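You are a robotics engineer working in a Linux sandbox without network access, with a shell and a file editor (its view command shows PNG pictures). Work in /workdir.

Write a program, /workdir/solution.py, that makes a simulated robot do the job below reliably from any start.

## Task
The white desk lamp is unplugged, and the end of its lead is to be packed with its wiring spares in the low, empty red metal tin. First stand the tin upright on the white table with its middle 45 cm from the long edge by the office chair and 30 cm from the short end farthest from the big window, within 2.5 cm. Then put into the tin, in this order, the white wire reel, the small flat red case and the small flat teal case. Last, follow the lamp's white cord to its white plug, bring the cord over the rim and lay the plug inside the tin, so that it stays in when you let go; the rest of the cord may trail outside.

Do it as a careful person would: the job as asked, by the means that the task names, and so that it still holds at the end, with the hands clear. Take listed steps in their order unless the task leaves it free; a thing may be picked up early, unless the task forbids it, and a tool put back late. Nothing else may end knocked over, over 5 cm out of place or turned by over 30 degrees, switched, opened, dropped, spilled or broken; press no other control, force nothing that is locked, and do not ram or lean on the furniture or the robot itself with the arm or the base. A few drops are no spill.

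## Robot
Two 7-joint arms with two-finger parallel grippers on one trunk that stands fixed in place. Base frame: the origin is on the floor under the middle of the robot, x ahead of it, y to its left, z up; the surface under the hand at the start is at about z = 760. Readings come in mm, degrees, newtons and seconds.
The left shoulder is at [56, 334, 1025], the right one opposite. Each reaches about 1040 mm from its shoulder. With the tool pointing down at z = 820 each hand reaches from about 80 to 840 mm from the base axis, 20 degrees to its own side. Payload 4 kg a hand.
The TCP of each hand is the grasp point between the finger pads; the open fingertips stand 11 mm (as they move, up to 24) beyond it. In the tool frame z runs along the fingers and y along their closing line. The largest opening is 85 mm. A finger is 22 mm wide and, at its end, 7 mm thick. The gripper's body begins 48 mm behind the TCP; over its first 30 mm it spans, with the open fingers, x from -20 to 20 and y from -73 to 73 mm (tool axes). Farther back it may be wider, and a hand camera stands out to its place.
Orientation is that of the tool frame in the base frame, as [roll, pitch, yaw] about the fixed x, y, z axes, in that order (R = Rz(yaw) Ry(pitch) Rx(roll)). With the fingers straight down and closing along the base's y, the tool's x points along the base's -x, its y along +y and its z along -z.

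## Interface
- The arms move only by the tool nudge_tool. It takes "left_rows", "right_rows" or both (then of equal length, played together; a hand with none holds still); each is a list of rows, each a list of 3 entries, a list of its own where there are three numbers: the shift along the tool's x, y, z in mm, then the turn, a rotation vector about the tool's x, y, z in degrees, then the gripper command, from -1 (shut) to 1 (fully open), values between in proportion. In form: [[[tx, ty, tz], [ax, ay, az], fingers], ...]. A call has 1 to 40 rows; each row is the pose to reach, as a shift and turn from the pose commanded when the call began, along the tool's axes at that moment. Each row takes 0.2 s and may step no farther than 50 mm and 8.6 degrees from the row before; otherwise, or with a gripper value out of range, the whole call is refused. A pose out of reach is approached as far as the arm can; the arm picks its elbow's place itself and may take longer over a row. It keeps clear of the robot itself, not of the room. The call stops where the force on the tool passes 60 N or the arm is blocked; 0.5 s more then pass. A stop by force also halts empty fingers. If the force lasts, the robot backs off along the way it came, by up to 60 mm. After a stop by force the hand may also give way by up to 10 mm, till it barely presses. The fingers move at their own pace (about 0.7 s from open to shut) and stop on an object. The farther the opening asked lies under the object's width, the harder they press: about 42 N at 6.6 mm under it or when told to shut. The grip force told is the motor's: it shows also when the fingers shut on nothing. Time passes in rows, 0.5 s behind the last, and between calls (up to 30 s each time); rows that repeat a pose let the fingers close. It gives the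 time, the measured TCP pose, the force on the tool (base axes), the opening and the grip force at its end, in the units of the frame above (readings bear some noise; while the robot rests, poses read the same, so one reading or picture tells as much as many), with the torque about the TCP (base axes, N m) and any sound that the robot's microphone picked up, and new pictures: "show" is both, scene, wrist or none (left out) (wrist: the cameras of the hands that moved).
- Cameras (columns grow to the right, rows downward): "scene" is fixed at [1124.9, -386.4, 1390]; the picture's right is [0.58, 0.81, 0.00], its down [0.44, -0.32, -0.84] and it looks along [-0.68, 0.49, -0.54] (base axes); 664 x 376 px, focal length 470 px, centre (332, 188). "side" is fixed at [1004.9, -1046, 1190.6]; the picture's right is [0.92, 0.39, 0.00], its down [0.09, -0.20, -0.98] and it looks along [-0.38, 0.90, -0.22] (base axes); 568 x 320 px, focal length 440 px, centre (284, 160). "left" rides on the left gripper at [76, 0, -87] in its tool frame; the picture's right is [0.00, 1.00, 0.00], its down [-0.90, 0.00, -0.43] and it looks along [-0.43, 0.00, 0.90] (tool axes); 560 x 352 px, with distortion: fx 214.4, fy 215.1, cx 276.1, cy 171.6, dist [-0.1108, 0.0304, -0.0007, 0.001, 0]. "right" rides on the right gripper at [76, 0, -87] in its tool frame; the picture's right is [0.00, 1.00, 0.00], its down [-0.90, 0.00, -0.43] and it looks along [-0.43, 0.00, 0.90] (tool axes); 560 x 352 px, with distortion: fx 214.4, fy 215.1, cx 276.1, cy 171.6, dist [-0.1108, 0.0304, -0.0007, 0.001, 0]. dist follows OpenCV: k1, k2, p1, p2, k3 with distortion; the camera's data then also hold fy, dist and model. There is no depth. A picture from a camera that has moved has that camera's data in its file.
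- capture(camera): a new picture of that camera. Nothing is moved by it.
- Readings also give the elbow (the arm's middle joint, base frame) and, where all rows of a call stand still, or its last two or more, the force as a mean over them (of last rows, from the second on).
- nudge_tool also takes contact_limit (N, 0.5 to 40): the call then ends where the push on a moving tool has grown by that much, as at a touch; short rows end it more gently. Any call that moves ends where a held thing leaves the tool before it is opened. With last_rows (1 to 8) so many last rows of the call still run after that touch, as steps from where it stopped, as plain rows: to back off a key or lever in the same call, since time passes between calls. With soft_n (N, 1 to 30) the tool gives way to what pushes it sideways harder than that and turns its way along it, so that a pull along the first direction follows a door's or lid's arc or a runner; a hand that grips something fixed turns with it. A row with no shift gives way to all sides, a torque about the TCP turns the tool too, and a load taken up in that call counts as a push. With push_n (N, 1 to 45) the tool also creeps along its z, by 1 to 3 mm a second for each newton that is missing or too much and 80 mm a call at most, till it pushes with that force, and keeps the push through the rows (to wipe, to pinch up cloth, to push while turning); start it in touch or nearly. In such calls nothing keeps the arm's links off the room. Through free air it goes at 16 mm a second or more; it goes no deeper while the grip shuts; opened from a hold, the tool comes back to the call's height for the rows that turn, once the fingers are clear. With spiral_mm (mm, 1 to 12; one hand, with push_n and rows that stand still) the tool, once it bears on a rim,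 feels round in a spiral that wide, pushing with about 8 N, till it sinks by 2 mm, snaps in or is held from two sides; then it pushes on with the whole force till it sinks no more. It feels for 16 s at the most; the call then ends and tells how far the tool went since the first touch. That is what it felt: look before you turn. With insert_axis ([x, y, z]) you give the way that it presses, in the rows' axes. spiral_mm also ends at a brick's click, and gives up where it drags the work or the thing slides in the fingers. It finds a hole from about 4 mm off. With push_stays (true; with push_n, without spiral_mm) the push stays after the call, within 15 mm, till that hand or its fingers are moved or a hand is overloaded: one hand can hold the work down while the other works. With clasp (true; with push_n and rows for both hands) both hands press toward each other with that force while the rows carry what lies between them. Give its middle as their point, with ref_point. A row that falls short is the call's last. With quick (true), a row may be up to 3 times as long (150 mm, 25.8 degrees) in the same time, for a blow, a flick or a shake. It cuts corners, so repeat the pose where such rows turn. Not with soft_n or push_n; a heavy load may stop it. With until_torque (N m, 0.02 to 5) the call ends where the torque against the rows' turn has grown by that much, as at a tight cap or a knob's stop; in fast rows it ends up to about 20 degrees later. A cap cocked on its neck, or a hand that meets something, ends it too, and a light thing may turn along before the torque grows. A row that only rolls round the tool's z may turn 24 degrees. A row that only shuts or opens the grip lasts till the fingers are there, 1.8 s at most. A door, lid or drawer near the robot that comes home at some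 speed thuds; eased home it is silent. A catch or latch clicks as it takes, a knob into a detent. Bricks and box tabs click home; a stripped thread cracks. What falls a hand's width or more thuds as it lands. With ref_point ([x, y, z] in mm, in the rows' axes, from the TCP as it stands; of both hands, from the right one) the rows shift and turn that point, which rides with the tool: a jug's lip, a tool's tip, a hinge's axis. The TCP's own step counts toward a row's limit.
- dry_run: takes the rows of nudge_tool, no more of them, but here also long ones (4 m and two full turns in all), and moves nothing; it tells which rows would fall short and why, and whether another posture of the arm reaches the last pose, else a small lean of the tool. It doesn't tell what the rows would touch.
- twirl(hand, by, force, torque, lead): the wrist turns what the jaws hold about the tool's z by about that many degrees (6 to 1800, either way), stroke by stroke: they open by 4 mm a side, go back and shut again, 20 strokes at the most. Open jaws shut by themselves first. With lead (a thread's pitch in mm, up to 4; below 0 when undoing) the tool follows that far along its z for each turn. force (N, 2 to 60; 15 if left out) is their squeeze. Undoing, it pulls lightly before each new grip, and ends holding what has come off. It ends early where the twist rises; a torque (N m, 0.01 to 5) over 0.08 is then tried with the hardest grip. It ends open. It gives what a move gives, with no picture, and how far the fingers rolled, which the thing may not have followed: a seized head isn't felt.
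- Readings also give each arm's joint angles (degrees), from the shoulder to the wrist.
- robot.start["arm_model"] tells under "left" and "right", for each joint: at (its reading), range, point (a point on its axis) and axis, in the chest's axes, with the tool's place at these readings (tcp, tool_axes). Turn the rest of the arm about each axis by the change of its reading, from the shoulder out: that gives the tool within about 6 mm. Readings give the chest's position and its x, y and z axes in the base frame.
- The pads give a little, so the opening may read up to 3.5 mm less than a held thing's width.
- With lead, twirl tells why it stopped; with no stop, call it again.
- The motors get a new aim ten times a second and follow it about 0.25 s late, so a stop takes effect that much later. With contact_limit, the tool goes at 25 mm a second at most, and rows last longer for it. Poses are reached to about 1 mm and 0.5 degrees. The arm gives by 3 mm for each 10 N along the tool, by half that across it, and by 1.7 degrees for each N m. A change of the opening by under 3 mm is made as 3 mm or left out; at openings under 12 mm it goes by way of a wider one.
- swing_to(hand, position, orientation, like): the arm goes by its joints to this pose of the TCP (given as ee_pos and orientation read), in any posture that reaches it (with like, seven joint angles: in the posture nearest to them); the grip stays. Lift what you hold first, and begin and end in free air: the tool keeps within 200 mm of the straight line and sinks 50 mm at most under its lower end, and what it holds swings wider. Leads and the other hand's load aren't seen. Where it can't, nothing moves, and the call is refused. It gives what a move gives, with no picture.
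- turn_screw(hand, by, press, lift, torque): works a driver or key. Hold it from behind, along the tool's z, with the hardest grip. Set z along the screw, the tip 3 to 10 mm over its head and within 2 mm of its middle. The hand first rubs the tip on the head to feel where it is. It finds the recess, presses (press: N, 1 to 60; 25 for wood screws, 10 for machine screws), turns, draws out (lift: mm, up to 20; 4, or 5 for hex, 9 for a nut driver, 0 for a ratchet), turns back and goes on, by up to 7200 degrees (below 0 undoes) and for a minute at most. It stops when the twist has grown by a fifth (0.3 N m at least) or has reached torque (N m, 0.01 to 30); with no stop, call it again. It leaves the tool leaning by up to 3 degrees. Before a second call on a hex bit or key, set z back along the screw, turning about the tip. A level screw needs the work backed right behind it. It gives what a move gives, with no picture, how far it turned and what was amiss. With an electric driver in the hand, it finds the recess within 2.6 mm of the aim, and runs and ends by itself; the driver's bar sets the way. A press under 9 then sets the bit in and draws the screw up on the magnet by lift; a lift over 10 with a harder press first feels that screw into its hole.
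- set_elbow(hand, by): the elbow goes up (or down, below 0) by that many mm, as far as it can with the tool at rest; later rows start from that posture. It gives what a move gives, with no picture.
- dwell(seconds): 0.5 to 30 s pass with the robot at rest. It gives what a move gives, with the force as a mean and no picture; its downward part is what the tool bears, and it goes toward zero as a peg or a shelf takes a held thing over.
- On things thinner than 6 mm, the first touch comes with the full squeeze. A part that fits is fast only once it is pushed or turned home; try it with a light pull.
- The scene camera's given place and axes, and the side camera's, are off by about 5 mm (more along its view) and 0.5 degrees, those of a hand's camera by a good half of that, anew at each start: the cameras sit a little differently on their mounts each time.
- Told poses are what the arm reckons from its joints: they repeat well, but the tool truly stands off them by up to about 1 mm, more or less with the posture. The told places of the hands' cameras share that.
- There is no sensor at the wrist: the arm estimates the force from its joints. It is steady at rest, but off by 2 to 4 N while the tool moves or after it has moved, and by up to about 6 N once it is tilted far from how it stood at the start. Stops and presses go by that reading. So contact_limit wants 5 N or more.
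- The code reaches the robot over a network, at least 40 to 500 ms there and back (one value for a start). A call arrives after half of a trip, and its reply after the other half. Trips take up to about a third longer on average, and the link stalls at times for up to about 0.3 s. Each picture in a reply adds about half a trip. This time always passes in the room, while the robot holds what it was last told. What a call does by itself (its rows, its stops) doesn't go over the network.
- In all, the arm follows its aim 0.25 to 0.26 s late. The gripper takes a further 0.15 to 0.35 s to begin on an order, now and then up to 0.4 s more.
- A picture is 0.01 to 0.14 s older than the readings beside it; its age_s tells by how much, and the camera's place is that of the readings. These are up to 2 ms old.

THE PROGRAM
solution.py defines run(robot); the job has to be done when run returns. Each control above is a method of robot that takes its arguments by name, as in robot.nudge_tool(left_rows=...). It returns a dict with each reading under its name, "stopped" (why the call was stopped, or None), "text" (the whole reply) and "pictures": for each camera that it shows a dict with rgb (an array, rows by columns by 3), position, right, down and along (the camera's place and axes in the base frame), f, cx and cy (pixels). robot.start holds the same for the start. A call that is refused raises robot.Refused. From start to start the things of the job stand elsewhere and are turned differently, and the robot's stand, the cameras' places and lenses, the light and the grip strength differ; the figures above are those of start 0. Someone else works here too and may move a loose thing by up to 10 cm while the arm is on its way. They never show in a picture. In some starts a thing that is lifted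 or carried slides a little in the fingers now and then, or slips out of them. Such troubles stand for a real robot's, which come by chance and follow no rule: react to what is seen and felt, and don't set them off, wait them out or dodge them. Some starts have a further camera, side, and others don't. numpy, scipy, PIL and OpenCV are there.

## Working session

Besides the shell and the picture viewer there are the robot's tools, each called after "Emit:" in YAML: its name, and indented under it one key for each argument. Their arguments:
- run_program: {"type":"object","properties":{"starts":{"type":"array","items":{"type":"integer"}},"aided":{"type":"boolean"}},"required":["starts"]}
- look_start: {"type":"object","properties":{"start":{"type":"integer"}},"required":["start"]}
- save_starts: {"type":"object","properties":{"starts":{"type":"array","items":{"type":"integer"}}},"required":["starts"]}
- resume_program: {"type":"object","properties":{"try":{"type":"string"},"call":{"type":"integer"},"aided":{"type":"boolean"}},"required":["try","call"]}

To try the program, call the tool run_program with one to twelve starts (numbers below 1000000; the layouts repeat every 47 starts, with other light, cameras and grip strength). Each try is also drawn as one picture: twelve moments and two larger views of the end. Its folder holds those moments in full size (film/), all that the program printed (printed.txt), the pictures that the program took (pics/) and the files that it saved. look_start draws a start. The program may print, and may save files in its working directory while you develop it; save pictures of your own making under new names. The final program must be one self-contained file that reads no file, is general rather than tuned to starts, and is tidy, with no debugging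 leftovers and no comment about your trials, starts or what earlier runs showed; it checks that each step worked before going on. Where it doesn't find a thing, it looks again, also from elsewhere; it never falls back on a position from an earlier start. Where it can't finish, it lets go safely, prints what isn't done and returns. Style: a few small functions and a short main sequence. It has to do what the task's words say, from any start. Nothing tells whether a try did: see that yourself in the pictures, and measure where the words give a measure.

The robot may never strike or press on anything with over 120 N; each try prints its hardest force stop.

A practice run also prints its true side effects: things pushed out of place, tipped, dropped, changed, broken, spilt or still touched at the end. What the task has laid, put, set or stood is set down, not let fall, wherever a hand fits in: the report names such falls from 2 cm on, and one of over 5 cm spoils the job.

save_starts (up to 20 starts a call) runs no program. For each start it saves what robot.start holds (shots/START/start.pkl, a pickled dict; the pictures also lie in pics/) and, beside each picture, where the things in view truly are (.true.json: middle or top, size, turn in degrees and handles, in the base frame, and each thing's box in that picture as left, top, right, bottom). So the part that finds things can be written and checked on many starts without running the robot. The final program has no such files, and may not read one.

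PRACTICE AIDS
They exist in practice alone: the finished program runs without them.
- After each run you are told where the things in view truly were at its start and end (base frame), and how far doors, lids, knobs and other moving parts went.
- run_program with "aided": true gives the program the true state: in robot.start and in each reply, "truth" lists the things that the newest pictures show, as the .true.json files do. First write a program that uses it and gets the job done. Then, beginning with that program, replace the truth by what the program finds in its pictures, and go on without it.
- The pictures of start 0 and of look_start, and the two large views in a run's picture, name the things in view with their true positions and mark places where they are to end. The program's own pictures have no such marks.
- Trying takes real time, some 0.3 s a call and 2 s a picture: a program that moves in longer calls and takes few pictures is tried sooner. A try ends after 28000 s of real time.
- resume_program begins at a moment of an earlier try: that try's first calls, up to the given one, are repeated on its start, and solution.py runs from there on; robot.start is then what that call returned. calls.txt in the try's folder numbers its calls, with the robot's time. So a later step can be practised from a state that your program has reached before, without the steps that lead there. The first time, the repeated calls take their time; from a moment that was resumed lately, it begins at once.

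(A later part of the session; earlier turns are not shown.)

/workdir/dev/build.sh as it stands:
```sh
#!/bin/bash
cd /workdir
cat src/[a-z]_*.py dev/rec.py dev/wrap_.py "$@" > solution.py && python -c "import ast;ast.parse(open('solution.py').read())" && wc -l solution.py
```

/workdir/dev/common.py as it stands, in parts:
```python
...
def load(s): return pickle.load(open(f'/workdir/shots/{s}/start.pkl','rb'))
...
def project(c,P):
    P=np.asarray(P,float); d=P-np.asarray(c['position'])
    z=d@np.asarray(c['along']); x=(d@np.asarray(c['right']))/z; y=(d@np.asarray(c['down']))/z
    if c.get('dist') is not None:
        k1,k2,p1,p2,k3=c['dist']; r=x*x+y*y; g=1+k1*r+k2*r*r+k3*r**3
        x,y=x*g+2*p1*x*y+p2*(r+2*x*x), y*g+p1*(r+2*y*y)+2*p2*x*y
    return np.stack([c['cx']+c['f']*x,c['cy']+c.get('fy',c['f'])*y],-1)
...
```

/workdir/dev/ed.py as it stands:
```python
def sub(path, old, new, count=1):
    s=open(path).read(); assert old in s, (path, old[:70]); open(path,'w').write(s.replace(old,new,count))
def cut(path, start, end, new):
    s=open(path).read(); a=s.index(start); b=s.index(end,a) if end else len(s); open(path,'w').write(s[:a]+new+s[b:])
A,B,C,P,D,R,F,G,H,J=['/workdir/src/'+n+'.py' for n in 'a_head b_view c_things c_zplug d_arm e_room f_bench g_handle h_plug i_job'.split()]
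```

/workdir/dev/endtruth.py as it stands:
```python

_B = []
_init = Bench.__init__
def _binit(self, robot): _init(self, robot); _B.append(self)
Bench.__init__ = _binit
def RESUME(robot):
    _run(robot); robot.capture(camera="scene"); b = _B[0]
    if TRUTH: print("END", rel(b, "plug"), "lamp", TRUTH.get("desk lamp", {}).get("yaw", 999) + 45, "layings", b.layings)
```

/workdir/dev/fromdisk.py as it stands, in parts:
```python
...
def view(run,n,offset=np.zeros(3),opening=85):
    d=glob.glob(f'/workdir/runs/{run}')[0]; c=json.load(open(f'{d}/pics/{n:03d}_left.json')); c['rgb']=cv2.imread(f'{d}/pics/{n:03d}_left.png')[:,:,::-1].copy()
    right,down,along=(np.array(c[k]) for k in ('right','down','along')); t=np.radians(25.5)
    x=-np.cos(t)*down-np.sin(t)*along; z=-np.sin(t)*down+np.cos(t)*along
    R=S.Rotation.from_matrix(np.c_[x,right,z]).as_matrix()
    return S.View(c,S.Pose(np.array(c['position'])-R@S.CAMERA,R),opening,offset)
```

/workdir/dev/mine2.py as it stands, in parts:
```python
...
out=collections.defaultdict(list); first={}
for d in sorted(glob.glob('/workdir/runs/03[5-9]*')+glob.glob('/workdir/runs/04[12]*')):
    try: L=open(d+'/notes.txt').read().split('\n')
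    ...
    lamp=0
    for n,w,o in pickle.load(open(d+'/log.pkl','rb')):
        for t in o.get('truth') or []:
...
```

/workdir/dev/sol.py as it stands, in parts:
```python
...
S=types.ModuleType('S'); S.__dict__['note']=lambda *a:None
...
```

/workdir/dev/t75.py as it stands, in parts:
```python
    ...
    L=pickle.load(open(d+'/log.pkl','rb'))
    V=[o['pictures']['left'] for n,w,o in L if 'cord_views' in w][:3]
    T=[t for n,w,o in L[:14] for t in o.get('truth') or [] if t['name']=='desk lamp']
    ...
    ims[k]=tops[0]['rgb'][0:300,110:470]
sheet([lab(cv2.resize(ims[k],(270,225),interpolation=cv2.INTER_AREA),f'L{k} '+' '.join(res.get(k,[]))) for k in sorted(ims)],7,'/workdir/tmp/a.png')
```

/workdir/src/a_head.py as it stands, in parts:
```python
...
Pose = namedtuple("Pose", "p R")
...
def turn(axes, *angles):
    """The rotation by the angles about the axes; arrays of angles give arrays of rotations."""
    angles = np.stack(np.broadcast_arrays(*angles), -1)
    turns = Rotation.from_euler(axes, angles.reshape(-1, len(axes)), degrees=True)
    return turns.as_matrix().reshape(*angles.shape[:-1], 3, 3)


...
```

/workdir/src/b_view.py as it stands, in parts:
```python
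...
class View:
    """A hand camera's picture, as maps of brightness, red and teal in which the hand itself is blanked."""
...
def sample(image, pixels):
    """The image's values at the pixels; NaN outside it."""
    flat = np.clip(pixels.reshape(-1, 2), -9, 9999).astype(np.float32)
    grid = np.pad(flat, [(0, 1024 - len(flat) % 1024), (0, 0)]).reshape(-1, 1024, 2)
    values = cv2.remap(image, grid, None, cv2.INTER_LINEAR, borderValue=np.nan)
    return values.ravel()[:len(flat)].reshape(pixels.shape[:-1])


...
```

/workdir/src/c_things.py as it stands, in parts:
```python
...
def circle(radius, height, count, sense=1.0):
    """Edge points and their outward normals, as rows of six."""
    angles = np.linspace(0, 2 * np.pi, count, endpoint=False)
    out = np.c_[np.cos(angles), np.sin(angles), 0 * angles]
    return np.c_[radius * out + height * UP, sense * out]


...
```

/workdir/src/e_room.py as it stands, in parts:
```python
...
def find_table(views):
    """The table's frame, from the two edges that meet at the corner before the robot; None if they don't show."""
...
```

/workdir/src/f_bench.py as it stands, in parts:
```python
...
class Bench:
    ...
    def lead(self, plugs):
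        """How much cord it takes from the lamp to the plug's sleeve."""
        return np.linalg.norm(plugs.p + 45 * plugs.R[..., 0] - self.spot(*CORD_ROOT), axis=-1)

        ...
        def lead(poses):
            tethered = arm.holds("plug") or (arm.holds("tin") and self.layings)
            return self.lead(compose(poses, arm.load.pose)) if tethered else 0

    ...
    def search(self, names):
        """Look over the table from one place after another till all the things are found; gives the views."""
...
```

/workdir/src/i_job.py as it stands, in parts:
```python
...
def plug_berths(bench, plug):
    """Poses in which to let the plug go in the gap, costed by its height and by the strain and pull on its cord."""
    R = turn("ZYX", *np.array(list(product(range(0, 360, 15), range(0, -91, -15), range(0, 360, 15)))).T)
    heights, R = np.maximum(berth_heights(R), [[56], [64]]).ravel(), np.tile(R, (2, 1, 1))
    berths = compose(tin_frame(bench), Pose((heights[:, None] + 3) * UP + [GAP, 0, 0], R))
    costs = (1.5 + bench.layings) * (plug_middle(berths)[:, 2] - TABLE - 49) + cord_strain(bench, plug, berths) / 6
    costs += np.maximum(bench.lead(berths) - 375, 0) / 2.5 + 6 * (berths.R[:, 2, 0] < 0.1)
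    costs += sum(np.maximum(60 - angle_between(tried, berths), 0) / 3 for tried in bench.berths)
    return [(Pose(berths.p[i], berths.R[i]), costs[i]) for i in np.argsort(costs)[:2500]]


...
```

```bash
cd /workdir; cat dev/fromdisk.py dev/sol.py; sed -n 160,190p src/c_zplug.py; sed -n 1,102p src/b_view.py
```

```text
from common import *
from sol import S, mkbench
def view(run,n,offset=np.zeros(3),opening=85):
    d=glob.glob(f'/workdir/runs/{run}')[0]; c=json.load(open(f'{d}/pics/{n:03d}_left.json')); c['rgb']=cv2.imread(f'{d}/pics/{n:03d}_left.png')[:,:,::-1].copy()
    right,down,along=(np.array(c[k]) for k in ('right','down','along')); t=np.radians(25.5)
    x=-np.cos(t)*down-np.sin(t)*along; z=-np.sin(t)*down+np.cos(t)*along
    R=S.Rotation.from_matrix(np.c_[x,right,z]).as_matrix()
    return S.View(c,S.Pose(np.array(c['position'])-R@S.CAMERA,R),opening,offset)
import types,glob
S=types.ModuleType('S'); S.__dict__['note']=lambda *a:None
exec(''.join(open(f).read() for f in sorted(glob.glob('/workdir/src/[a-z]_*.py'))),S.__dict__)
w=open('/workdir/dev/wrap_.py').read(); exec(w[w.index('def describe'):],S.__dict__)
import sys; sys.modules['S']=S
for c in ('Pose','Grip','Plan','Block'): getattr(S,c).__module__='S'
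class Rb: start={}
def mkbench(table):
    b=S.Bench.__new__(S.Bench); b.left=S.Arm(Rb,'left'); b.right=S.Arm(Rb,'right'); b.table=table
    b.things={'tin':S.upright(b.goal,0)}; b.lost={}; b.packed=list(S.SPARES); b.layings=b.mendings=0; b.berths=[]; b.balked=[]; b.tugged=True; b.surveyed=True
    return b
def plug_distance(plug, points):
    """Signed distance of points from the plug's body."""
    q = np.abs((points - plug.p) @ plug.R) - PLUG_CORE
    return np.linalg.norm(np.maximum(q, 0), axis=-1) - PLUG_BEVEL


def cord_marks(view, points, along):
    """By how much a line that runs this way through the points is brighter than both its sides."""
    def brightness(aside):
        return np.mean([sample(view.maps["grey"], view.project(points + aside + on * along)) for on in (-3, 0, 3)], 0)

    across = unit(np.cross(along, points - view.eye))
    left, right = (np.fmin(brightness(3.2 * side * across), brightness(4.6 * side * across)) for side in (-1, 1))
    return brightness(0) - np.maximum(left, right)


def cord_points(views, plug):
    """Points round the plug, 3 mm apart, that look like its cord in all the views."""
    points = np.random.default_rng(0).uniform([-85, -85, TABLE - plug.p[2]], [85, 85, 100], (250000, 3)) + plug.p
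    points = points[plug_distance(plug, points) > 5]
    for view in views:
        pixels, white = view.project(points), sample(view.grey, view.project(plug.p))
        ridges = sample(cv2.dilate(view.grey - cordless(view, plug.p), None), pixels)
        points = points[(ridges > 0.02) & (sample(view.grey, pixels) > white - 0.45)]
    ways = unit(np.array(list(product((-1.0, 0.0, 1.0), repeat=3))[:13]))
    marks = np.nan_to_num([np.min([cord_marks(view, points, way) for view in views], 0) for way in ways])
    return 3 * np.unique(np.round(points[marks.max(0) > 0.03] / 3), axis=0)

# ---------------------------------------------------------------- pictures

class View:
    """A hand camera's picture, as maps of brightness, red and teal in which the hand itself is blanked."""

    def __init__(self, picture, tool, opening, offset=np.zeros(3)):
        self.picture, self.tool = picture, tool
        self.eye = np.array(picture["position"]) + tool.R @ offset
        self.axes = np.array([picture["right"], picture["down"], picture["along"]])
        self.focal = np.array([picture["f"], picture.get("fy", picture["f"])])
        self.centre = np.array([picture["cx"], picture["cy"]])
        rgb = cv2.GaussianBlur(picture["rgb"].astype(np.float32), (0, 0), 0.7) + 8
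        pale = rgb[(rgb.min(2) > 0.72 * rgb.max(2)) & (rgb.min(2) > 90) & (rgb.max(2) < 250)]
        tint = np.median(pale / pale.mean(1, keepdims=True), axis=0) if len(pale) else np.float32([1, 1, 1])
        red, green, blue = np.log(rgb / tint).transpose(2, 0, 1)
        self.hidden = self.hand_pixels(opening)
        self.grey = np.minimum(np.minimum(red, green), blue)
        self.maps = {"grey": self.grey,
                     "red": np.clip(red - np.maximum(green, blue) - np.abs(green - blue) / 2, 0, 0.7),
                     "teal": np.clip(np.minimum(green, blue) - red, 0, 0.5)}
        self.maps["pale"] = np.where(self.maps["red"] + self.maps["teal"] < 0.25, self.grey, np.float32(np.nan))
        self.hide(self.hidden)

    def hide(self, pixels):
        self.hidden = self.hidden | pixels
        self.maps = {name: np.where(self.hidden, np.float32(np.nan), image) for name, image in self.maps.items()}

    def without(self, tone, points):
        """A map in which the body spanned by the points is blanked."""
        image = self.maps[tone].copy()
        cv2.fillConvexPoly(image, self.hull(points), np.nan)
        return image

    def hull(self, points):
        return cv2.convexHull(np.clip(self.project(points), -3000, 3000).astype(np.int32))

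    def bend(self, x, y):
        k1, k2, p1, p2, k3 = self.picture["dist"]
        r = x * x + y * y
        gain = 1 + r * (k1 + r * (k2 + r * k3))
        return x * gain + 2 * p1 * x * y + p2 * (r + 2 * x * x), y * gain + 2 * p2 * x * y + p1 * (r + 2 * y * y)

    def project(self, points):
        local = (points - self.eye) @ self.axes.T
        depth = np.maximum(local[..., 2], 1.0)
        return np.stack(self.bend(local[..., 0] / depth, local[..., 1] / depth), -1) * self.focal + self.centre

    def on_plane(self, pixels, height):
        """Where the pixels' rays meet a level plane (behind the camera for rays that rise)."""
        seen = (pixels - self.centre) / self.focal
        true = seen
        for _ in range(20):
            true = true + seen - np.stack(self.bend(true[..., 0], true[..., 1]), -1)
        rays = true @ self.axes[:2] + self.axes[2]
        return self.eye + rays * (height - self.eye[2]) / rays[..., 2:]

    def hand_pixels(self, opening):
        tip, half = fingertip(opening), opening / 2
        pad = [(x, half + y, tip + z) for x in (-12.5, 12.5)
               for y, z in [(-1.5, 1.5), (9, 1.5), (12, -18), (12, -40), (-1.5, -40)]]
        link = [(x, y, z) for x in (-16, 18)
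                for y, z in [(half - 5, tip - 43), (half + 26, tip - 46), (62, -76), (8, -76)]]
        palm = [(x, y, z) for x in (-30, 28) for y in (-30, 30) for z in (-58, -76)]
        mask = np.zeros(self.picture["rgb"].shape[:2], np.uint8)
        for part, jaw in product((pad, link, palm), (-1, 1)):
            cv2.fillConvexPoly(mask, self.hull(self.tool.p + np.array(part) * [1, jaw, 1] @ self.tool.R.T), 1)
        return mask > 0

    def millimetres(self, point):
        """The size of a pixel at a point."""
        return np.linalg.norm(point - self.eye) / self.focal[0]


def sample(image, pixels):
    """The image's values at the pixels; NaN outside it."""
    flat = np.clip(pixels.reshape(-1, 2), -9, 9999).astype(np.float32)
    grid = np.pad(flat, [(0, 1024 - len(flat) % 1024), (0, 0)]).reshape(-1, 1024, 2)
    values = cv2.remap(image, grid, None, cv2.INTER_LINEAR, borderValue=np.nan)
    return values.ravel()[:len(flat)].reshape(pixels.shape[:-1])


def contrast(view, image, points, normals, gap):
    """By how much the image is higher just inside the edge points than just outside."""
    return sample(image, view.project(points - gap * normals)) - sample(image, view.project(points + gap * normals))


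def refine(score, C, R, spread, shifts, spins, rounds=9, keep=1):
    """Improve a batch of poses by random steps that shrink; gives the best ones first."""
    random = np.random.default_rng(0)
    for size in np.geomspace(spread, 0.5, rounds):
        steps = size * random.random((len(C), 24, 1)) * (np.arange(24) > 0)[:, None]
        moves = steps * random.normal(size=(len(C), 24, len(shifts))) @ shifts
        twists = 0.05 * steps * random.normal(size=(len(C), 24, len(spins))) @ spins
        C = (C[:, None] + moves).reshape(-1, 3)
        R = Rotation.from_rotvec(twists.reshape(-1, 3)).as_matrix() @ np.repeat(R, 24, axis=0)
        scores = score(C, R, size).reshape(-1, 24)
        order = np.argsort(-scores.max(1))[:max(keep, int(0.7 * len(scores)))]
        best = order * 24 + scores.argmax(1)[order]
        C, R, scores = C[best], R[best], scores.ravel()[best]
    return C, R, scores
```

```bash
cd /workdir/dev; cat common.py | head -30; cat > t80.py <<'E'
from common import *
from sol import S
from fromdisk import view
import pickle,sys,re
def runfor(L):
    for d in sorted(glob.glob('/workdir/runs/03[5-9]*')+glob.glob('/workdir/runs/04[12]*'))[::-1]:
        if int(d.split('start')[1])%47==L and glob.glob(d+'/log.pkl'): return d
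tiles=[]
for L in map(int,sys.argv[1:]):
    d=runfor(L); log=pickle.load(open(d+'/log.pkl','rb'))
    vs=[view(d.split('/')[-1],n) for n,w,o in log if 'survey' in w and 'cord_views' in w]
    allv=[view(d.split('/')[-1],n) for n,w,o in log if 'survey' in w and 'left' in o['pictures']]
    T=S.find_table(allv)
    g=np.stack(np.meshgrid(np.arange(100,620,1.4),np.arange(960,400,-1.4)),-1); P=T.p+np.dstack([g,np.full(g.shape[:2],2.)])@T.R.T
    best=np.full(g.shape[:2],1e9); img=np.zeros(g.shape[:2])
    for v in vs[:2]:
        gr=S.sample(v.maps['grey']-cv2.medianBlur(np.uint8(np.clip(v.grey*40,0,255)),15)/40.0-0.012,v.project(P)) if 0 else S.sample(np.float32(v.maps['grey']-cv2.GaussianBlur(v.grey,(0,0),5)),v.project(P))
        dist=np.linalg.norm(P-v.eye,axis=-1); dist[np.isnan(gr)]=1e9
        m=dist<best; img[m]=gr[m]; best[m]=dist[m]
    t=cv2.cvtColor(np.uint8(np.clip(128+img*900,0,255)),cv2.COLOR_GRAY2BGR)
    cv2.circle(t,(int(200/1.4),int(510/1.4)),int(45/1.4),(0,0,255),1); cv2.circle(t,(int(380/1.4),int(200/1.4)),4,(0,255,0),1)
    cv2.putText(t,'L%d'%L,(5,20),0,0.7,(0,255,255),2); tiles.append(t)
while len(tiles)%4: tiles.append(tiles[0]*0)
cv2.imwrite('/workdir/tmp/a.png',np.vstack([np.hstack(tiles[i:i+4]) for i in range(0,len(tiles),4)]))
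E
python t80.py 7 23 24 29 10 31 32 25 27 1 3 14
```

```text
import numpy as np, cv2, json, pickle, glob, os
def load(s): return pickle.load(open(f'/workdir/shots/{s}/start.pkl','rb'))
def truth(s):
    T={}
    for f in sorted(glob.glob(f'/workdir/shots/{s}/pics/*.true.json')):
        for t in json.load(open(f))['things']: T.setdefault(t['name'],t)
    return T
def sheet(ims,cols,path):
    h=max(i.shape[0] for i in ims); w=max(i.shape[1] for i in ims)
    rows=(len(ims)+cols-1)//cols
    S=np.zeros((rows*h,cols*w,3),np.uint8)
    for k,i in enumerate(ims):
        if i.ndim==2: i=np.dstack([i]*3)
        S[k//cols*h:k//cols*h+i.shape[0],k%cols*w:k%cols*w+i.shape[1]]=i
    cv2.imwrite(path,S[:,:,::-1])
def lab(im,t):
    im=np.ascontiguousarray(im).copy(); cv2.putText(im,str(t),(4,18),0,0.6,(0,255,0),2); return im
def project(c,P):
    P=np.asarray(P,float); d=P-np.asarray(c['position'])
    z=d@np.asarray(c['along']); x=(d@np.asarray(c['right']))/z; y=(d@np.asarray(c['down']))/z
    if c.get('dist') is not None:
        k1,k2,p1,p2,k3=c['dist']; r=x*x+y*y; g=1+k1*r+k2*r*r+k3*r**3
        x,y=x*g+2*p1*x*y+p2*(r+2*x*x), y*g+p1*(r+2*y*y)+2*p2*x*y
    return np.stack([c['cx']+c['f']*x,c['cy']+c.get('fy',c['f'])*y],-1)
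def ray(c,px):
    px=np.asarray(px,float)
    x0=(px[...,0]-c['cx'])/c['f']; y0=(px[...,1]-c['cy'])/c.get('fy',c['f']); x,y=x0,y0
    if c.get('dist') is not None:
        k1,k2,p1,p2,k3=c['dist']
        for _ in range(20):Traceback (most recent call last):
  File "/workdir/dev/t80.py", line 11, in <module>
    vs=[view(d.split('/')[-1],n) for n,w,o in log if 'survey' in w and 'cord_views' in w]
        ~~~~^^^^^^^^^^^^^^^^^^^^
  File "/workdir/dev/fromdisk.py", line 4, in view
    d=glob.glob(f'/workdir/runs/{run}')[0]; c=json.load(open(f'{d}/pics/{n:03d}_left.json')); c['rgb']=cv2.imread(f'{d}/pics/{n:03d}_left.png')[:,:,::-1].copy()
                                                        ~~~~^^^^^^^^^^^^^^^^^^^^^^^^^^^^^^^
FileNotFoundError: [Errno 2] No such file or directory: '/workdir/runs/042_start383/pics/007_left.json'
```

View /workdir/tmp/a.png

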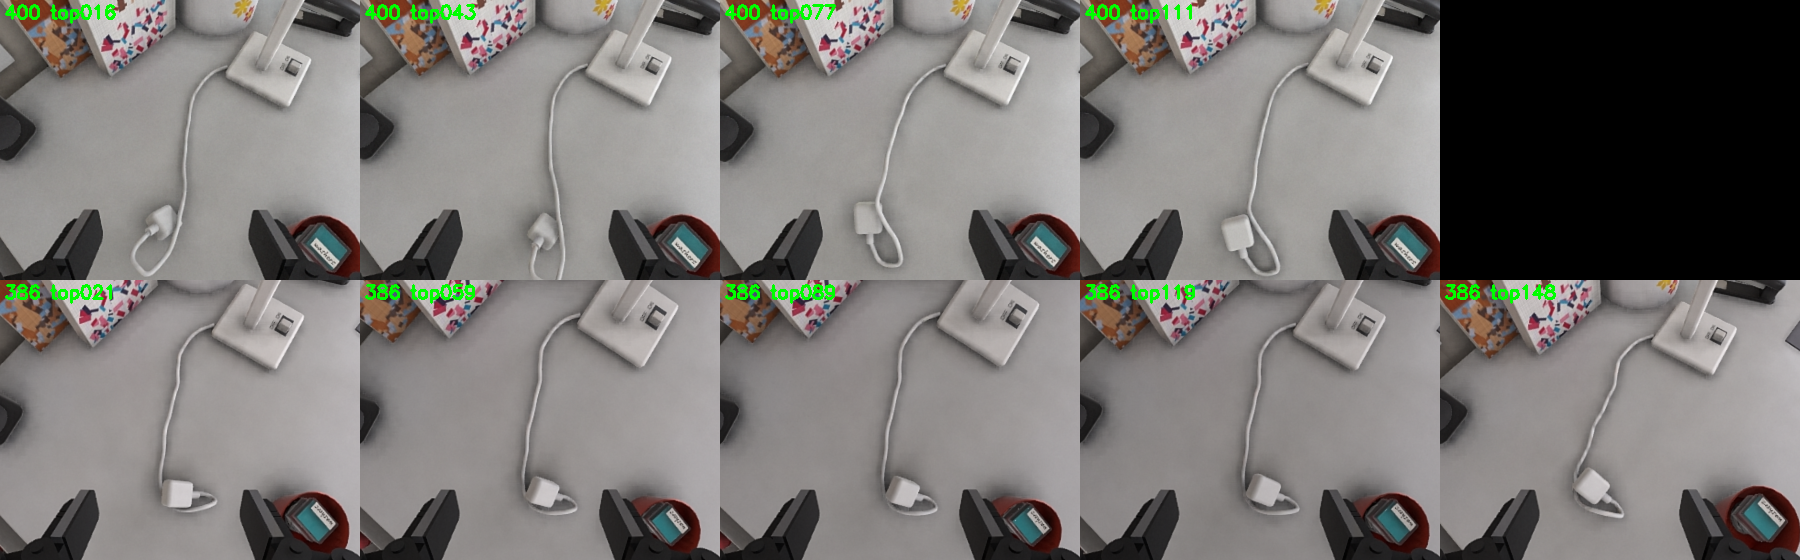

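```bash
cd /workdir/dev; python - <<'E'
s=open('t80.py').read()
s=s.replace("from fromdisk import view","""def view(o):
    return S.View(o['pictures']['left'],S.Pose(np.array(o['left_ee_pos']),S.turn('xyz',*o['left_orientation'])),85)""")
s=s.replace("view(d.split('/')[-1],n)","view(o)")
open('t80.py','w').write(s)
E
python t80.py 7 23 24 29 10 31 32 25 27 1 3 14 && echo ok
```

```text
Traceback (most recent call last):
  File "/workdir/dev/t80.py", line 12, in <module>
    vs=[view(o) for n,w,o in log if 'survey' in w and 'cord_views' in w]
        ~~~~^^^
  File "/workdir/dev/t80.py", line 4, in view
    return S.View(o['pictures']['left'],S.Pose(np.array(o['left_ee_pos']),S.turn('xyz',*o['left_orientation'])),85)
                                                        ~^^^^^^^^^^^^^^^
KeyError: 'left_ee_pos'
```

```bash
cd /workdir/dev; python - <<'E'
s=open('t80.py').read()
a=s.index("    return S.View"); b=s.index("import pickle")
s=s[:a]+"""    c=o['pictures']['left']; right,down,along=(np.array(c[k]) for k in ('right','down','along')); t=np.radians(25.5)
    x=-np.cos(t)*down-np.sin(t)*along; z=-np.sin(t)*down+np.cos(t)*along
    R=S.Rotation.from_matrix(np.c_[x,right,z]).as_matrix()
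    return S.View(c,S.Pose(np.array(c['position'])-R@S.CAMERA,R),85)
"""+s[b:]
open('t80.py','w').write(s)
E
python t80.py 7 23 24 29 10 31 32 25 27 1 3 14 && echo ok
```

```text
ok
```

View /workdir/tmp/a.png

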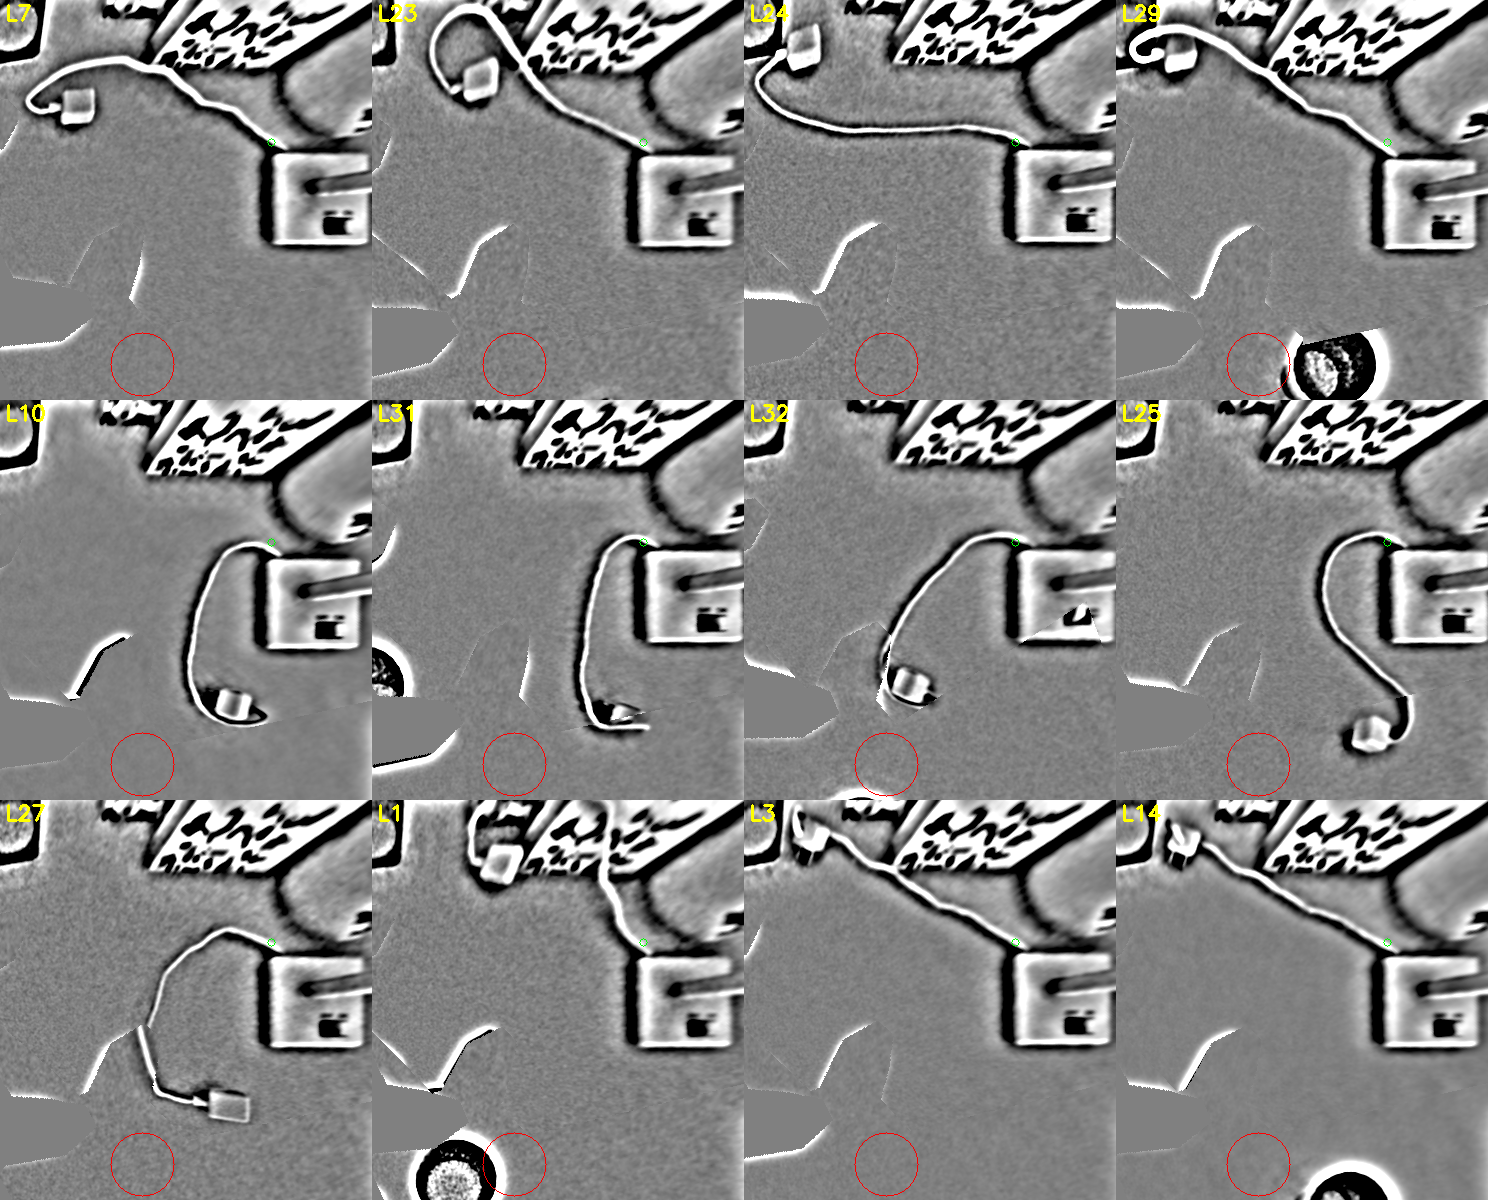

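```bash
cd /workdir; sed -e "s#glob.glob('/workdir/runs/03\[5-9\]\*')+glob.glob('/workdir/runs/04\[12\]\*')#glob.glob('/workdir/runs/02[1-9]*')+glob.glob('/workdir/runs/03[0-4]*')#" -e "s#for n,w,o in pickle.load(open(d+'/log.pkl','rb')):#for n,w,o in (pickle.load(open(d+'/log.pkl','rb')) if glob.glob(d+'/log.pkl') else []):#" dev/mine2.py > dev/mine3.py; python dev/mine3.py | grep -E '^L(10|31|32|07|24|29|11)' | cut -c1-600; cat dev/t54.py; cat tmp/p_cur.txt | head -60 | cut -c1-200
```

```text
L32 ([156, 604], 360, -92)  0/30(58) -75/30(46) lamp33 | -0/15 75/15 -0/0 lamp0 | lamp41 | -0/15(52) lamp16 | 0/15 -75/15(59) lamp42
L10 ([411, 550], 221, -84)  0/15 90/15 lamp0 | lamp17 | -0/15(63) 90/15(57) lamp21 | 0/15(59) 75/45(58) lamp14
L11 ([232, 558], 320, -13)  lamp0
L07 None  lamp0
L31 ([362, 511], 276, 110)  -105/15(59) 60/30(65) lamp19 | lamp14 | -0/15 90/15 180/15 lamp0 | lamp19 | 0/15(64) 90/15(60) 75/15(49) lamp20 | -15/30 19/89(56) lamp16
from sol import *
import pickle,numpy as np,sys
from multiprocessing import Pool
F=pickle.load(open('fits2.pkl','rb'))
def one(f):
    run,n,table,pose,cord=f
    b=mkbench(S.Pose(*table)); pose=S.Pose(*pose); b.things['plug']=pose; b.cord=cord
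    p=S.plan_laying(b); s=f"{run[-11:]} {n} L{int(run.split('start')[1])%47} "; far=S.apart(pose.p,S.SHOULDER['left'])
    if p is None or (p.mark<-32 and far>850):
        grips=list(S.plug_grips(b)); g2=[g._replace(hold=g.entry) for g in grips]
        p=S.plan_move(b,'plug',g2,S.plug_spots(b,pose),[b.left]); s+='FETCH '
        if p is None: return s+'NONE'
    e=S.compose(pose,p.grip.entry); c=(cord-e.p)@e.R
    throat=(np.abs(c[:,0])<22)&(np.abs(c[:,1])<p.grip.opening/2+12)&(c[:,2]<-12)
    return s+f"{S.describe(b,p)} mark {p.mark:.0f} cordtop {cord[:,2].max()-760 if len(cord) else 0:.0f} n {len(cord)} throat {throat.sum()} zmin {c[throat,2].min() if throat.any() else 0:.0f}"
with Pool(4) as P: out=P.map(one,F)
open(sys.argv[1],'w').write('\n'.join(out)+'\n')
013_start50 101 L3 FETCH side askew 0 tip -15,-4 tilt 54 lean 5 twist 25 gap -2 strain 7 mark -101 cordtop 113 n 454 throat 2 zmin -16
013_start50 134 L3 sleeve askew 0 tip 16,-22 tilt 27 lean -27 twist 111 gap 30 BERTH yaw -45 dip 75 roll -30 tilt 15 lean -3 twist 72 strain 36 mark -28 cordtop 77 n 245 throat 1 zmin -13
013_start56 135 L9 FETCH side askew 0 tip -5,0 tilt 50 lean 1 twist 15 gap 3 strain 12 mark -57 cordtop 131 n 467 throat 4 zmin -18
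013_start56 163 L9 side askew 0 tip -10,-4 tilt 15 lean 5 twist 52 gap 30 BERTH yaw 90 dip 15 roll 0 tilt 39 lean 0 twist 56 strain 53 mark -16 cordtop 77 n 248 throat 3 zmin -19
013_start57 113 L10 FETCH side askew 0 tip 0,-4 tilt 44 lean -1 twist 33 gap 17 strain 19 mark -64 cordtop 128 n 281 throat 27 zmin -48
013_start58 35 L11 side askew 0 tip 15,9 tilt 14 lean -0 twist 13 gap 24 BERTH yaw 0 dip 15 roll 0 tilt 39 lean 0 twist 36 strain 55 mark -2 cordtop 53 n 132 throat 0 zmin 0
013_start58 148 L11 side askew 0 tip 10,9 tilt 3 lean -0 twist 32 gap 30 BERTH yaw 0 dip 15 roll 0 tilt 27 lean 0 twist 36 strain 55 mark 0 cordtop 71 n 107 throat 0 zmin 0
013_start61 141 L14 FETCH side askew 0 tip -10,-8 tilt 50 lean -5 twist 15 gap 5 strain 7 mark -70 cordtop 122 n 394 throat 12 zmin -16
013_start62 33 L15 side askew 8 tip 10,9 tilt 16 lean -6 twist 114 gap 23 BERTH yaw -0 dip 15 roll 0 tilt 15 lean 0 twist 36 strain 63 mark -12 cordtop 89 n 111 throat 7 zmin -50
013_start62 149 L15 side askew 8 tip 10,9 tilt 12 lean -2 twist 135 gap 30 BERTH yaw -0 dip 15 roll 0 tilt 15 lean 0 twist 36 strain 61 mark -8 cordtop 89 n 165 throat 0 zmin 0
013_start63 96 L16 side askew 0 tip 15,9 tilt 7 lean -1 twist 37 gap 30 BERTH yaw -0 dip 15 roll 0 tilt 27 lean 0 twist 36 strain 40 mark 1 cordtop 71 n 103 throat 0 zmin 0
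013_start64 121 L17 side askew 0 tip 15,4 tilt 1 lean 0 twist 62 gap 30 BERTH yaw 90 dip 15 roll 0 tilt 39 lean 0 twist 54 strain 56 mark -13 cordtop 23 n 77 throat 0 zmin 0
014_start47 142 L0 FETCH NONE
014_start47 149 L0 FETCH NONE
014_start47 169 L0 FETCH NONE
014_start47 212 L0 side askew 36 tip 0,0 tilt 42 lean 10 twist 40 gap 1 BERTH yaw 90 dip 15 roll 0 tilt 3 lean 0 twist 126 strain 50 mark -43 cordtop 125 n 272 throat 3 zmin -84
014_start47 237 L0 side askew 8 tip -10,-4 tilt 42 lean 42 twist 120 gap 17 BERTH yaw 75 dip 15 roll 0 tilt 51 lean 0 twist 40 strain 71 mark -41 cordtop 71 n 232 throat 0 zmin 0
014_start47 257 L0 side askew 8 tip -10,-4 tilt 44 lean 44 twist 124 gap 13 BERTH yaw 90 dip 15 roll 0 tilt 39 lean 0 twist 56 strain 64 mark -35 cordtop 125 n 106 throat 0 zmin 0
014_start48 103 L1 FETCH end askew 0 tip -15,4 tilt 48 lean 16 twist 37 gap 16 strain 3 mark -62 cordtop 104 n 334 throat 0 zmin 0
014_start48 131 L1 end askew 8 tip -5,-8 tilt 38 lean 24 twist 74 gap 30 BERTH yaw 150 dip 15 roll 30 tilt 33 lean -15 twist 17 strain 100 mark -46 cordtop 71 n 192 throat 6 zmin -20
014_start48 156 L1 side askew 45 tip 15,9 tilt 46 lean 3 twist 42 gap 30 BERTH yaw 180 dip 15 roll -0 tilt 21 lean 0 twist 36 strain 82 mark -44 cordtop 62 n 190 throat 4 zmin -29
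014_start48 181 L1 face askew 0 tip 15,-4 tilt 31 lean -30 twist 28 gap 30 BERTH yaw 180 dip 0 roll 75 tilt 15 lean -15 twist 35 strain 59 mark -44 cordtop 68 n 191 throat 0 zmin 0
014_start48 253 L1 end askew 11 tip -15,4 tilt 7 lean 6 twist 75 gap 30 BERTH yaw 150 dip 15 roll 30 tilt 33 lean -15 twist 16 strain 91 mark -45 cordtop 65 n 221 throat 2 zmin -21
014_start48 279 L1 face askew 0 tip 15,-4 tilt 30 lean -29 twist 27 gap 30 BERTH yaw 180 dip 0 roll 75 tilt 15 lean -15 twist 35 strain 47 mark -41 cordtop 59 n 199 throat 0 zmin 0
014_start49 110 L2 FETCH end askew 0 tip -15,0 tilt 49 lean 8 twist 45 gap 11 strain 2 mark -62 cordtop 122 n 353 throat 0 zmin 0
014_start49 135 L2 FETCH end askew 0 tip -15,0 tilt 50 lean 10 twist 48 gap 13 strain 2 mark -62 cordtop 119 n 357 throat 0 zmin 0
014_start49 154 L2 FETCH end askew 0 tip -15,-4 tilt 60 lean -1 twist 27 gap -1 strain 16 mark -95 cordtop 119 n 560 throat 0 zmin 0
014_start49 172 L2 FETCH end askew 0 tip -15,-4 tilt 59 lean -0 twist 27 gap -2 strain 0 mark -91 cordtop 125 n 584 throat 0 zmin 0
014_start49 198 L2 side askew 0 tip 10,0 tilt 16 lean -2 twist 3 gap 30 BERTH yaw 90 dip 15 roll 0 tilt 27 lean 0 twist 54 strain 12 mark -2 cordtop 77 n 108 throat 2 zmin -20
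014_start51 121 L4 FETCH end askew 0 tip -15,0 tilt 50 lean 10 twist 43 gap 10 strain 3 mark -68 cordtop 122 n 343 throat 0 zmin 0
014_start51 148 L4 side askew 0 tip -10,-0 tilt 9 lean -1 twist 11 gap 30 BERTH yaw 90 dip 15 roll 0 tilt 15 lean 0 twist 55 strain 10 mark -2 cordtop 80 n 188 throat 2 zmin -22
014_start52 132 L5 side askew 0 tip 10,0 tilt 13 lean -0 twist 16 gap 28 BERTH yaw 90 dip 15 roll 0 tilt 27 lean 0 twist 54 strain 18 mark -3 cordtop 56 n 68 throat 0 zmin 0
014_start53 30 L6 side askew 0 tip 15,9 tilt 40 lean 1 twist 50 gap 29 BERTH yaw 90 dip 15 roll 0 tilt 51 lean 0 twist 54 strain 15 mark -12 cordtop 122 n 218 throat 0 zmin 0
014_start53 170 L6 side askew 0 tip 10,0 tilt 16 lean 0 twist 6 gap 30 BERTH yaw 90 dip 15 roll 0 tilt 27 lean 0 twist 54 strain 11 mark -2 cordtop 53 n 55 throat 0 zmin 0
014_start64 127 L17 side askew 8 tip 15,4 tilt 1 lean 1 twist 62 gap 30 BERTH yaw 90 dip 15 roll 0 tilt 39 lean 0 twist 54 strain 57 mark -16 cordtop 62 n 71 throat 0 zmin 0
014_start66 28 L19 side askew 0 tip 15,9 tilt 10 lean 4 twist 50 gap 28 BERTH yaw 0 dip 15 roll 0 tilt 27 lean 0 twist 36 strain 72 mark -5 cordtop 41 n 75 throat 0 zmin 0
014_start66 157 L19 side askew 0 tip 10,9 tilt 4 lean 1 twist 29 gap 30 BERTH yaw 0 dip 15 roll 0 tilt 15 lean 0 twist 36 strain 46 mark 2 cordtop 50 n 72 throat 0 zmin 0
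015_start20 105 L20 FETCH end askew 0 tip -5,-8 tilt 53 lean -4 twist 1 gap -1 strain 11 mark -100 cordtop 128 n 350 throat 0 zmin 0
015_start20 125 L20 FETCH face askew 0 tip 10,-4 tilt 50 lean -49 twist 81 gap 13 strain 3 mark -72 cordtop 77 n 494 throat 0 zmin 0
015_start20 154 L20 face askew 0 tip 15,-4 tilt 24 lean -24 twist 43 gap 30 BERTH yaw 180 dip 0 roll 75 tilt 15 lean -15 twist 35 strain 42 mark -43 cordtop 83 n 248 throat 0 zmin 0
015_start21 101 L21 FETCH face askew 0 tip 10,-4 tilt 50 lean -50 twist 103 gap 17 strain 1 mark -77 cordtop 71 n 138 throat 0 zmin 0
015_start21 132 L21 side askew 34 tip 5,9 tilt 42 lean -4 twist 67 gap 30 BERTH yaw 180 dip 15 roll -0 tilt 9 lean 0 twist 36 strain 28 mark -22 cordtop 56 n 100 throat 0 zmin 0
015_start22 29 L22 side askew 0 tip 0,-4 tilt 37 lean 1 twist 21 gap 20 BERTH yaw 180 dip 0 roll 0 tilt 12 lean 0 twist 36 strain 25 mark -24 cordtop 122 n 157 throat 13 zmin -66
015_start22 141 L22 side askew 11 tip 15,9 tilt 54 lean 4 twist 57 gap 15 BERTH yaw 180 dip 15 roll -0 tilt 21 lean 0 twist 36 strain 33 mark -22 cordtop 101 n 266 throat 12 zmin -40
015_start23 109 L23 FETCH end askew 0 tip -10,-8 tilt 55 lean 28 twist 64 gap 30 strain 1 mark -84 cordtop 101 n 710 throat 0 zmin 0
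015_start23 139 L23 side askew 0 tip 15,9 tilt 42 lean -1 twist 43 gap 30 BERTH yaw 180 dip 0 roll 0 tilt 12 lean 0 twist 35 strain 58 mark -27 cordtop 83 n 358 throat 9 zmin -43
015_start24 118 L24 FETCH end askew 0 tip 5,-8 tilt 58 lean 5 twist 24 gap 3 strain 5 mark -120 cordtop 53 n 426 throat 0 zmin 0
015_start24 150 L24 side askew 0 tip -15,9 tilt 17 lean 0 twist 11 gap 30 BERTH yaw -15 dip 15 roll 15 tilt 21 lean 14 twist 130 strain 73 mark -23 cordtop 74 n 295 throat 1 zmin -42
015_start25 31 L25 side askew 18 tip 10,9 tilt 44 lean -10 twist 28 gap 17 BERTH yaw -0 dip 0 roll 0 tilt 60 lean 0 twist 36 strain 32 mark -30 cordtop 98 n 96 throat 0 zmin 0
015_start25 174 L25 sleeve askew 0 tip 35,9 tilt 20 lean -20 twist 111 gap 30 BERTH yaw -0 dip 15 roll -15 tilt 27 lean -5 twist 36 strain 45 mark -21 cordtop 101 n 271 throat 6 zmin -54
015_start26 27 L26 sleeve askew 0 tip 35,9 tilt 20 lean 19 twist 84 gap 30 BERTH yaw 90 dip 30 roll 15 tilt 42 lean 4 twist 55 strain 74 mark -23 cordtop 101 n 136 throat 4 zmin -42
015_start26 140 L26 side askew 18 tip 10,0 tilt 15 lean 5 twist 49 gap 30 BERTH yaw 90 dip 15 roll 0 tilt 51 lean 0 twist 55 strain 65 mark -26 cordtop 50 n 140 throat 0 zmin 0
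015_start27 29 L27 side askew 8 tip 10,9 tilt 50 lean 6 twist 23 gap 17 BERTH yaw 180 dip 15 roll -0 tilt 9 lean 0 twist 36 strain 42 mark -16 cordtop 89 n 267 throat 4 zmin -91
015_start27 155 L27 side askew 8 tip 15,4 tilt 9 lean 8 twist 78 gap 30 BERTH yaw 90 dip 15 roll 0 tilt 39 lean 0 twist 54 strain 81 mark -23 cordtop 101 n 188 throat 8 zmin -56
016_start28 37 L28 side askew 0 tip 10,9 tilt 1 lean -1 twist 15 gap 30 BERTH yaw 0 dip 15 roll 0 tilt 15 lean 0 twist 36 strain 44 mark 2 cordtop 53 n 87 throat 0 zmin 0
016_start28 136 L28 side askew 0 tip 15,9 tilt 6 lean 1 twist 44 gap 30 BERTH yaw 0 dip 15 roll 0 tilt 27 lean 0 twist 36 strain 40 mark 2 cordtop 74 n 115 throat 1 zmin -25
016_start29 118 L29 FETCH end askew 0 tip -15,0 tilt 52 lean 15 twist 46 gap 11 strain 2 mark -106 cordtop 131 n 563 throat 5 zmin -18
016_start29 151 L29 sleeve askew 0 tip -15,-22 tilt 34 lean 17 twist 2 gap 30 BERTH yaw -90 dip 45 roll 15 tilt 15 lean -4 twist 51 strain 26 mark -55 cordtop 125 n 253 throat 33 zmin -25
016_start30 119 L30 FETCH sleeve askew 0 tip -6,-24 tilt 50 lean -49 twist 86 gap 15 strain 2 mark -95 cordtop 116 n 523 throat 5 zmin -19
016_start30 145 L30 sleeve askew 0 tip -15,-22 tilt 21 lean 15 twist 48 gap 30 BERTH yaw -75 dip 60 roll -0 tilt 10 lean 10 twist 87 strain 30 mark -26 cordtop 80 n 223 throat 4 zmin -15
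```

```bash
cd /workdir/dev; cp -r ../src bak/src_042; python t54.py ../tmp/p_cur.txt; python - <<'E'
from ed import *
sub(H.replace('h_plug','i_job'),"np.maximum(bench.lead(berths) - 375, 0) / 2.5","np.maximum(bench.lead(berths) - 350, 0) / 2.5")
E
grep -n "350, 0" ../src/i_job.py; timeout 280 python t54.py ../tmp/p_new.txt; cat > dif.py <<'E'
import re,sys
A=open('/workdir/tmp/p_cur.txt').read().split('\n');B=open('/workdir/tmp/p_new.txt').read().split('\n')
def f(l):
    m=re.search(r"(FETCH )?(\w+) askew (\d+).*?(BERTH yaw (-?\d+) dip (-?\d+) roll (-?\d+).*)?strain (\d+) mark (-?\d+)",l)
    return m and f"{m[1] or ''}{m[2]} a{m[3]} {m[5]}/{m[6]}/{m[7]} s{m[8]} m{m[9]}"
for a,b in zip(A,B):
    if a and f(a) and f(b) and f(a).rsplit(' ',1)[0]!=f(b).rsplit(' ',1)[0]: print(a.split()[2],f(a),'=>',f(b))
E
python dif.py
```

```text
162:    costs += np.maximum(bench.lead(berths) - 350, 0) / 2.5 + 6 * (berths.R[:, 2, 0] < 0.1)
L1 end a8 150/15/30 s100 m-46 => end a8 120/-0/30 s124 m-53
L1 side a45 180/15/-0 s82 m-44 => end a8 120/-0/30 s121 m-51
L1 face a0 180/0/75 s59 m-44 => end a8 120/-0/30 s117 m-53
L1 end a11 150/15/30 s91 m-45 => end a8 120/-0/30 s113 m-51
L1 face a0 180/0/75 s47 m-41 => end a11 120/-0/30 s105 m-50
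L19 side a0 0/15/0 s72 m-5 => side a0 75/15/0 s19 m-5
L21 side a34 180/15/-0 s28 m-22 => side a18 90/15/0 s84 m-27
L22 side a0 180/0/0 s25 m-24 => side a0 90/30/0 s97 m-29
L22 side a11 180/15/-0 s33 m-22 => sleeve a0 90/30/15 s101 m-31
L23 side a0 180/0/0 s58 m-27 => side a0 90/15/0 s143 m-33
L24 side a0 -15/15/15 s73 m-23 => side a0 -15/-0/15 s66 m-29
L25 side a18 -0/0/0 s32 m-30 => FETCH side a0 None/None/None s16 m-54
L27 side a8 180/15/-0 s42 m-16 => side a0 90/15/0 s90 m-24
L28 side a0 0/15/0 s44 m2 => side a0 15/15/-0 s30 m-1
L31 side a23 180/30/0 s19 m-30 => FETCH side a0 None/None/None s16 m-62
L31 side a0 0/30/0 s17 m-1 => side a0 -0/15/0 s31 m-5
L33 side a0 180/15/-0 s44 m-11 => side a0 90/15/0 s83 m-18
L34 side a8 0/75/0 s48 m-28 => sleeve a0 -0/30/0 s33 m-33
L21 end a8 165/-0/15 s19 m-30 => side a18 105/15/0 s72 m-30
L22 side a0 180/0/0 s24 m-20 => side a0 90/30/0 s99 m-26
L22 side a23 180/0/0 s27 m-32 => sleeve a0 90/30/15 s104 m-34
L23 side a0 180/0/0 s57 m-25 => side a8 -0/15/0 s133 m-31
L25 sleeve a0 0/30/-15 s57 m-24 => side a18 15/15/-0 s60 m-26
L26 side a29 180/15/-0 s36 m-23 => sleeve a0 75/45/15 s82 m-30
L28 side a0 0/15/0 s44 m3 => side a0 15/15/-0 s31 m-1
```

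```bash
cd /workdir/dev; sed -i 's/bench.lead(berths) - 350, 0/bench.lead(berths) - 366, 0/' ../src/i_job.py; timeout 500 python t54.py ../tmp/p_new.txt; python dif.py; bash build.sh dev/endtruth.py
```

```text
L1 face a0 180/0/75 s47 m-41 => end a11 150/15/30 s84 m-45
L24 side a0 -15/15/15 s73 m-23 => side a0 -15/-0/15 s66 m-23
L31 side a23 180/30/0 s19 m-30 => FETCH side a0 None/None/None s16 m-62
L34 side a8 0/75/0 s48 m-28 => sleeve a0 -0/30/0 s33 m-28
L21 end a8 165/-0/15 s19 m-30 => side a18 105/15/0 s72 m-30
L22 side a23 180/0/0 s27 m-32 => sleeve a0 90/30/15 s104 m-34
1599 solution.py
```

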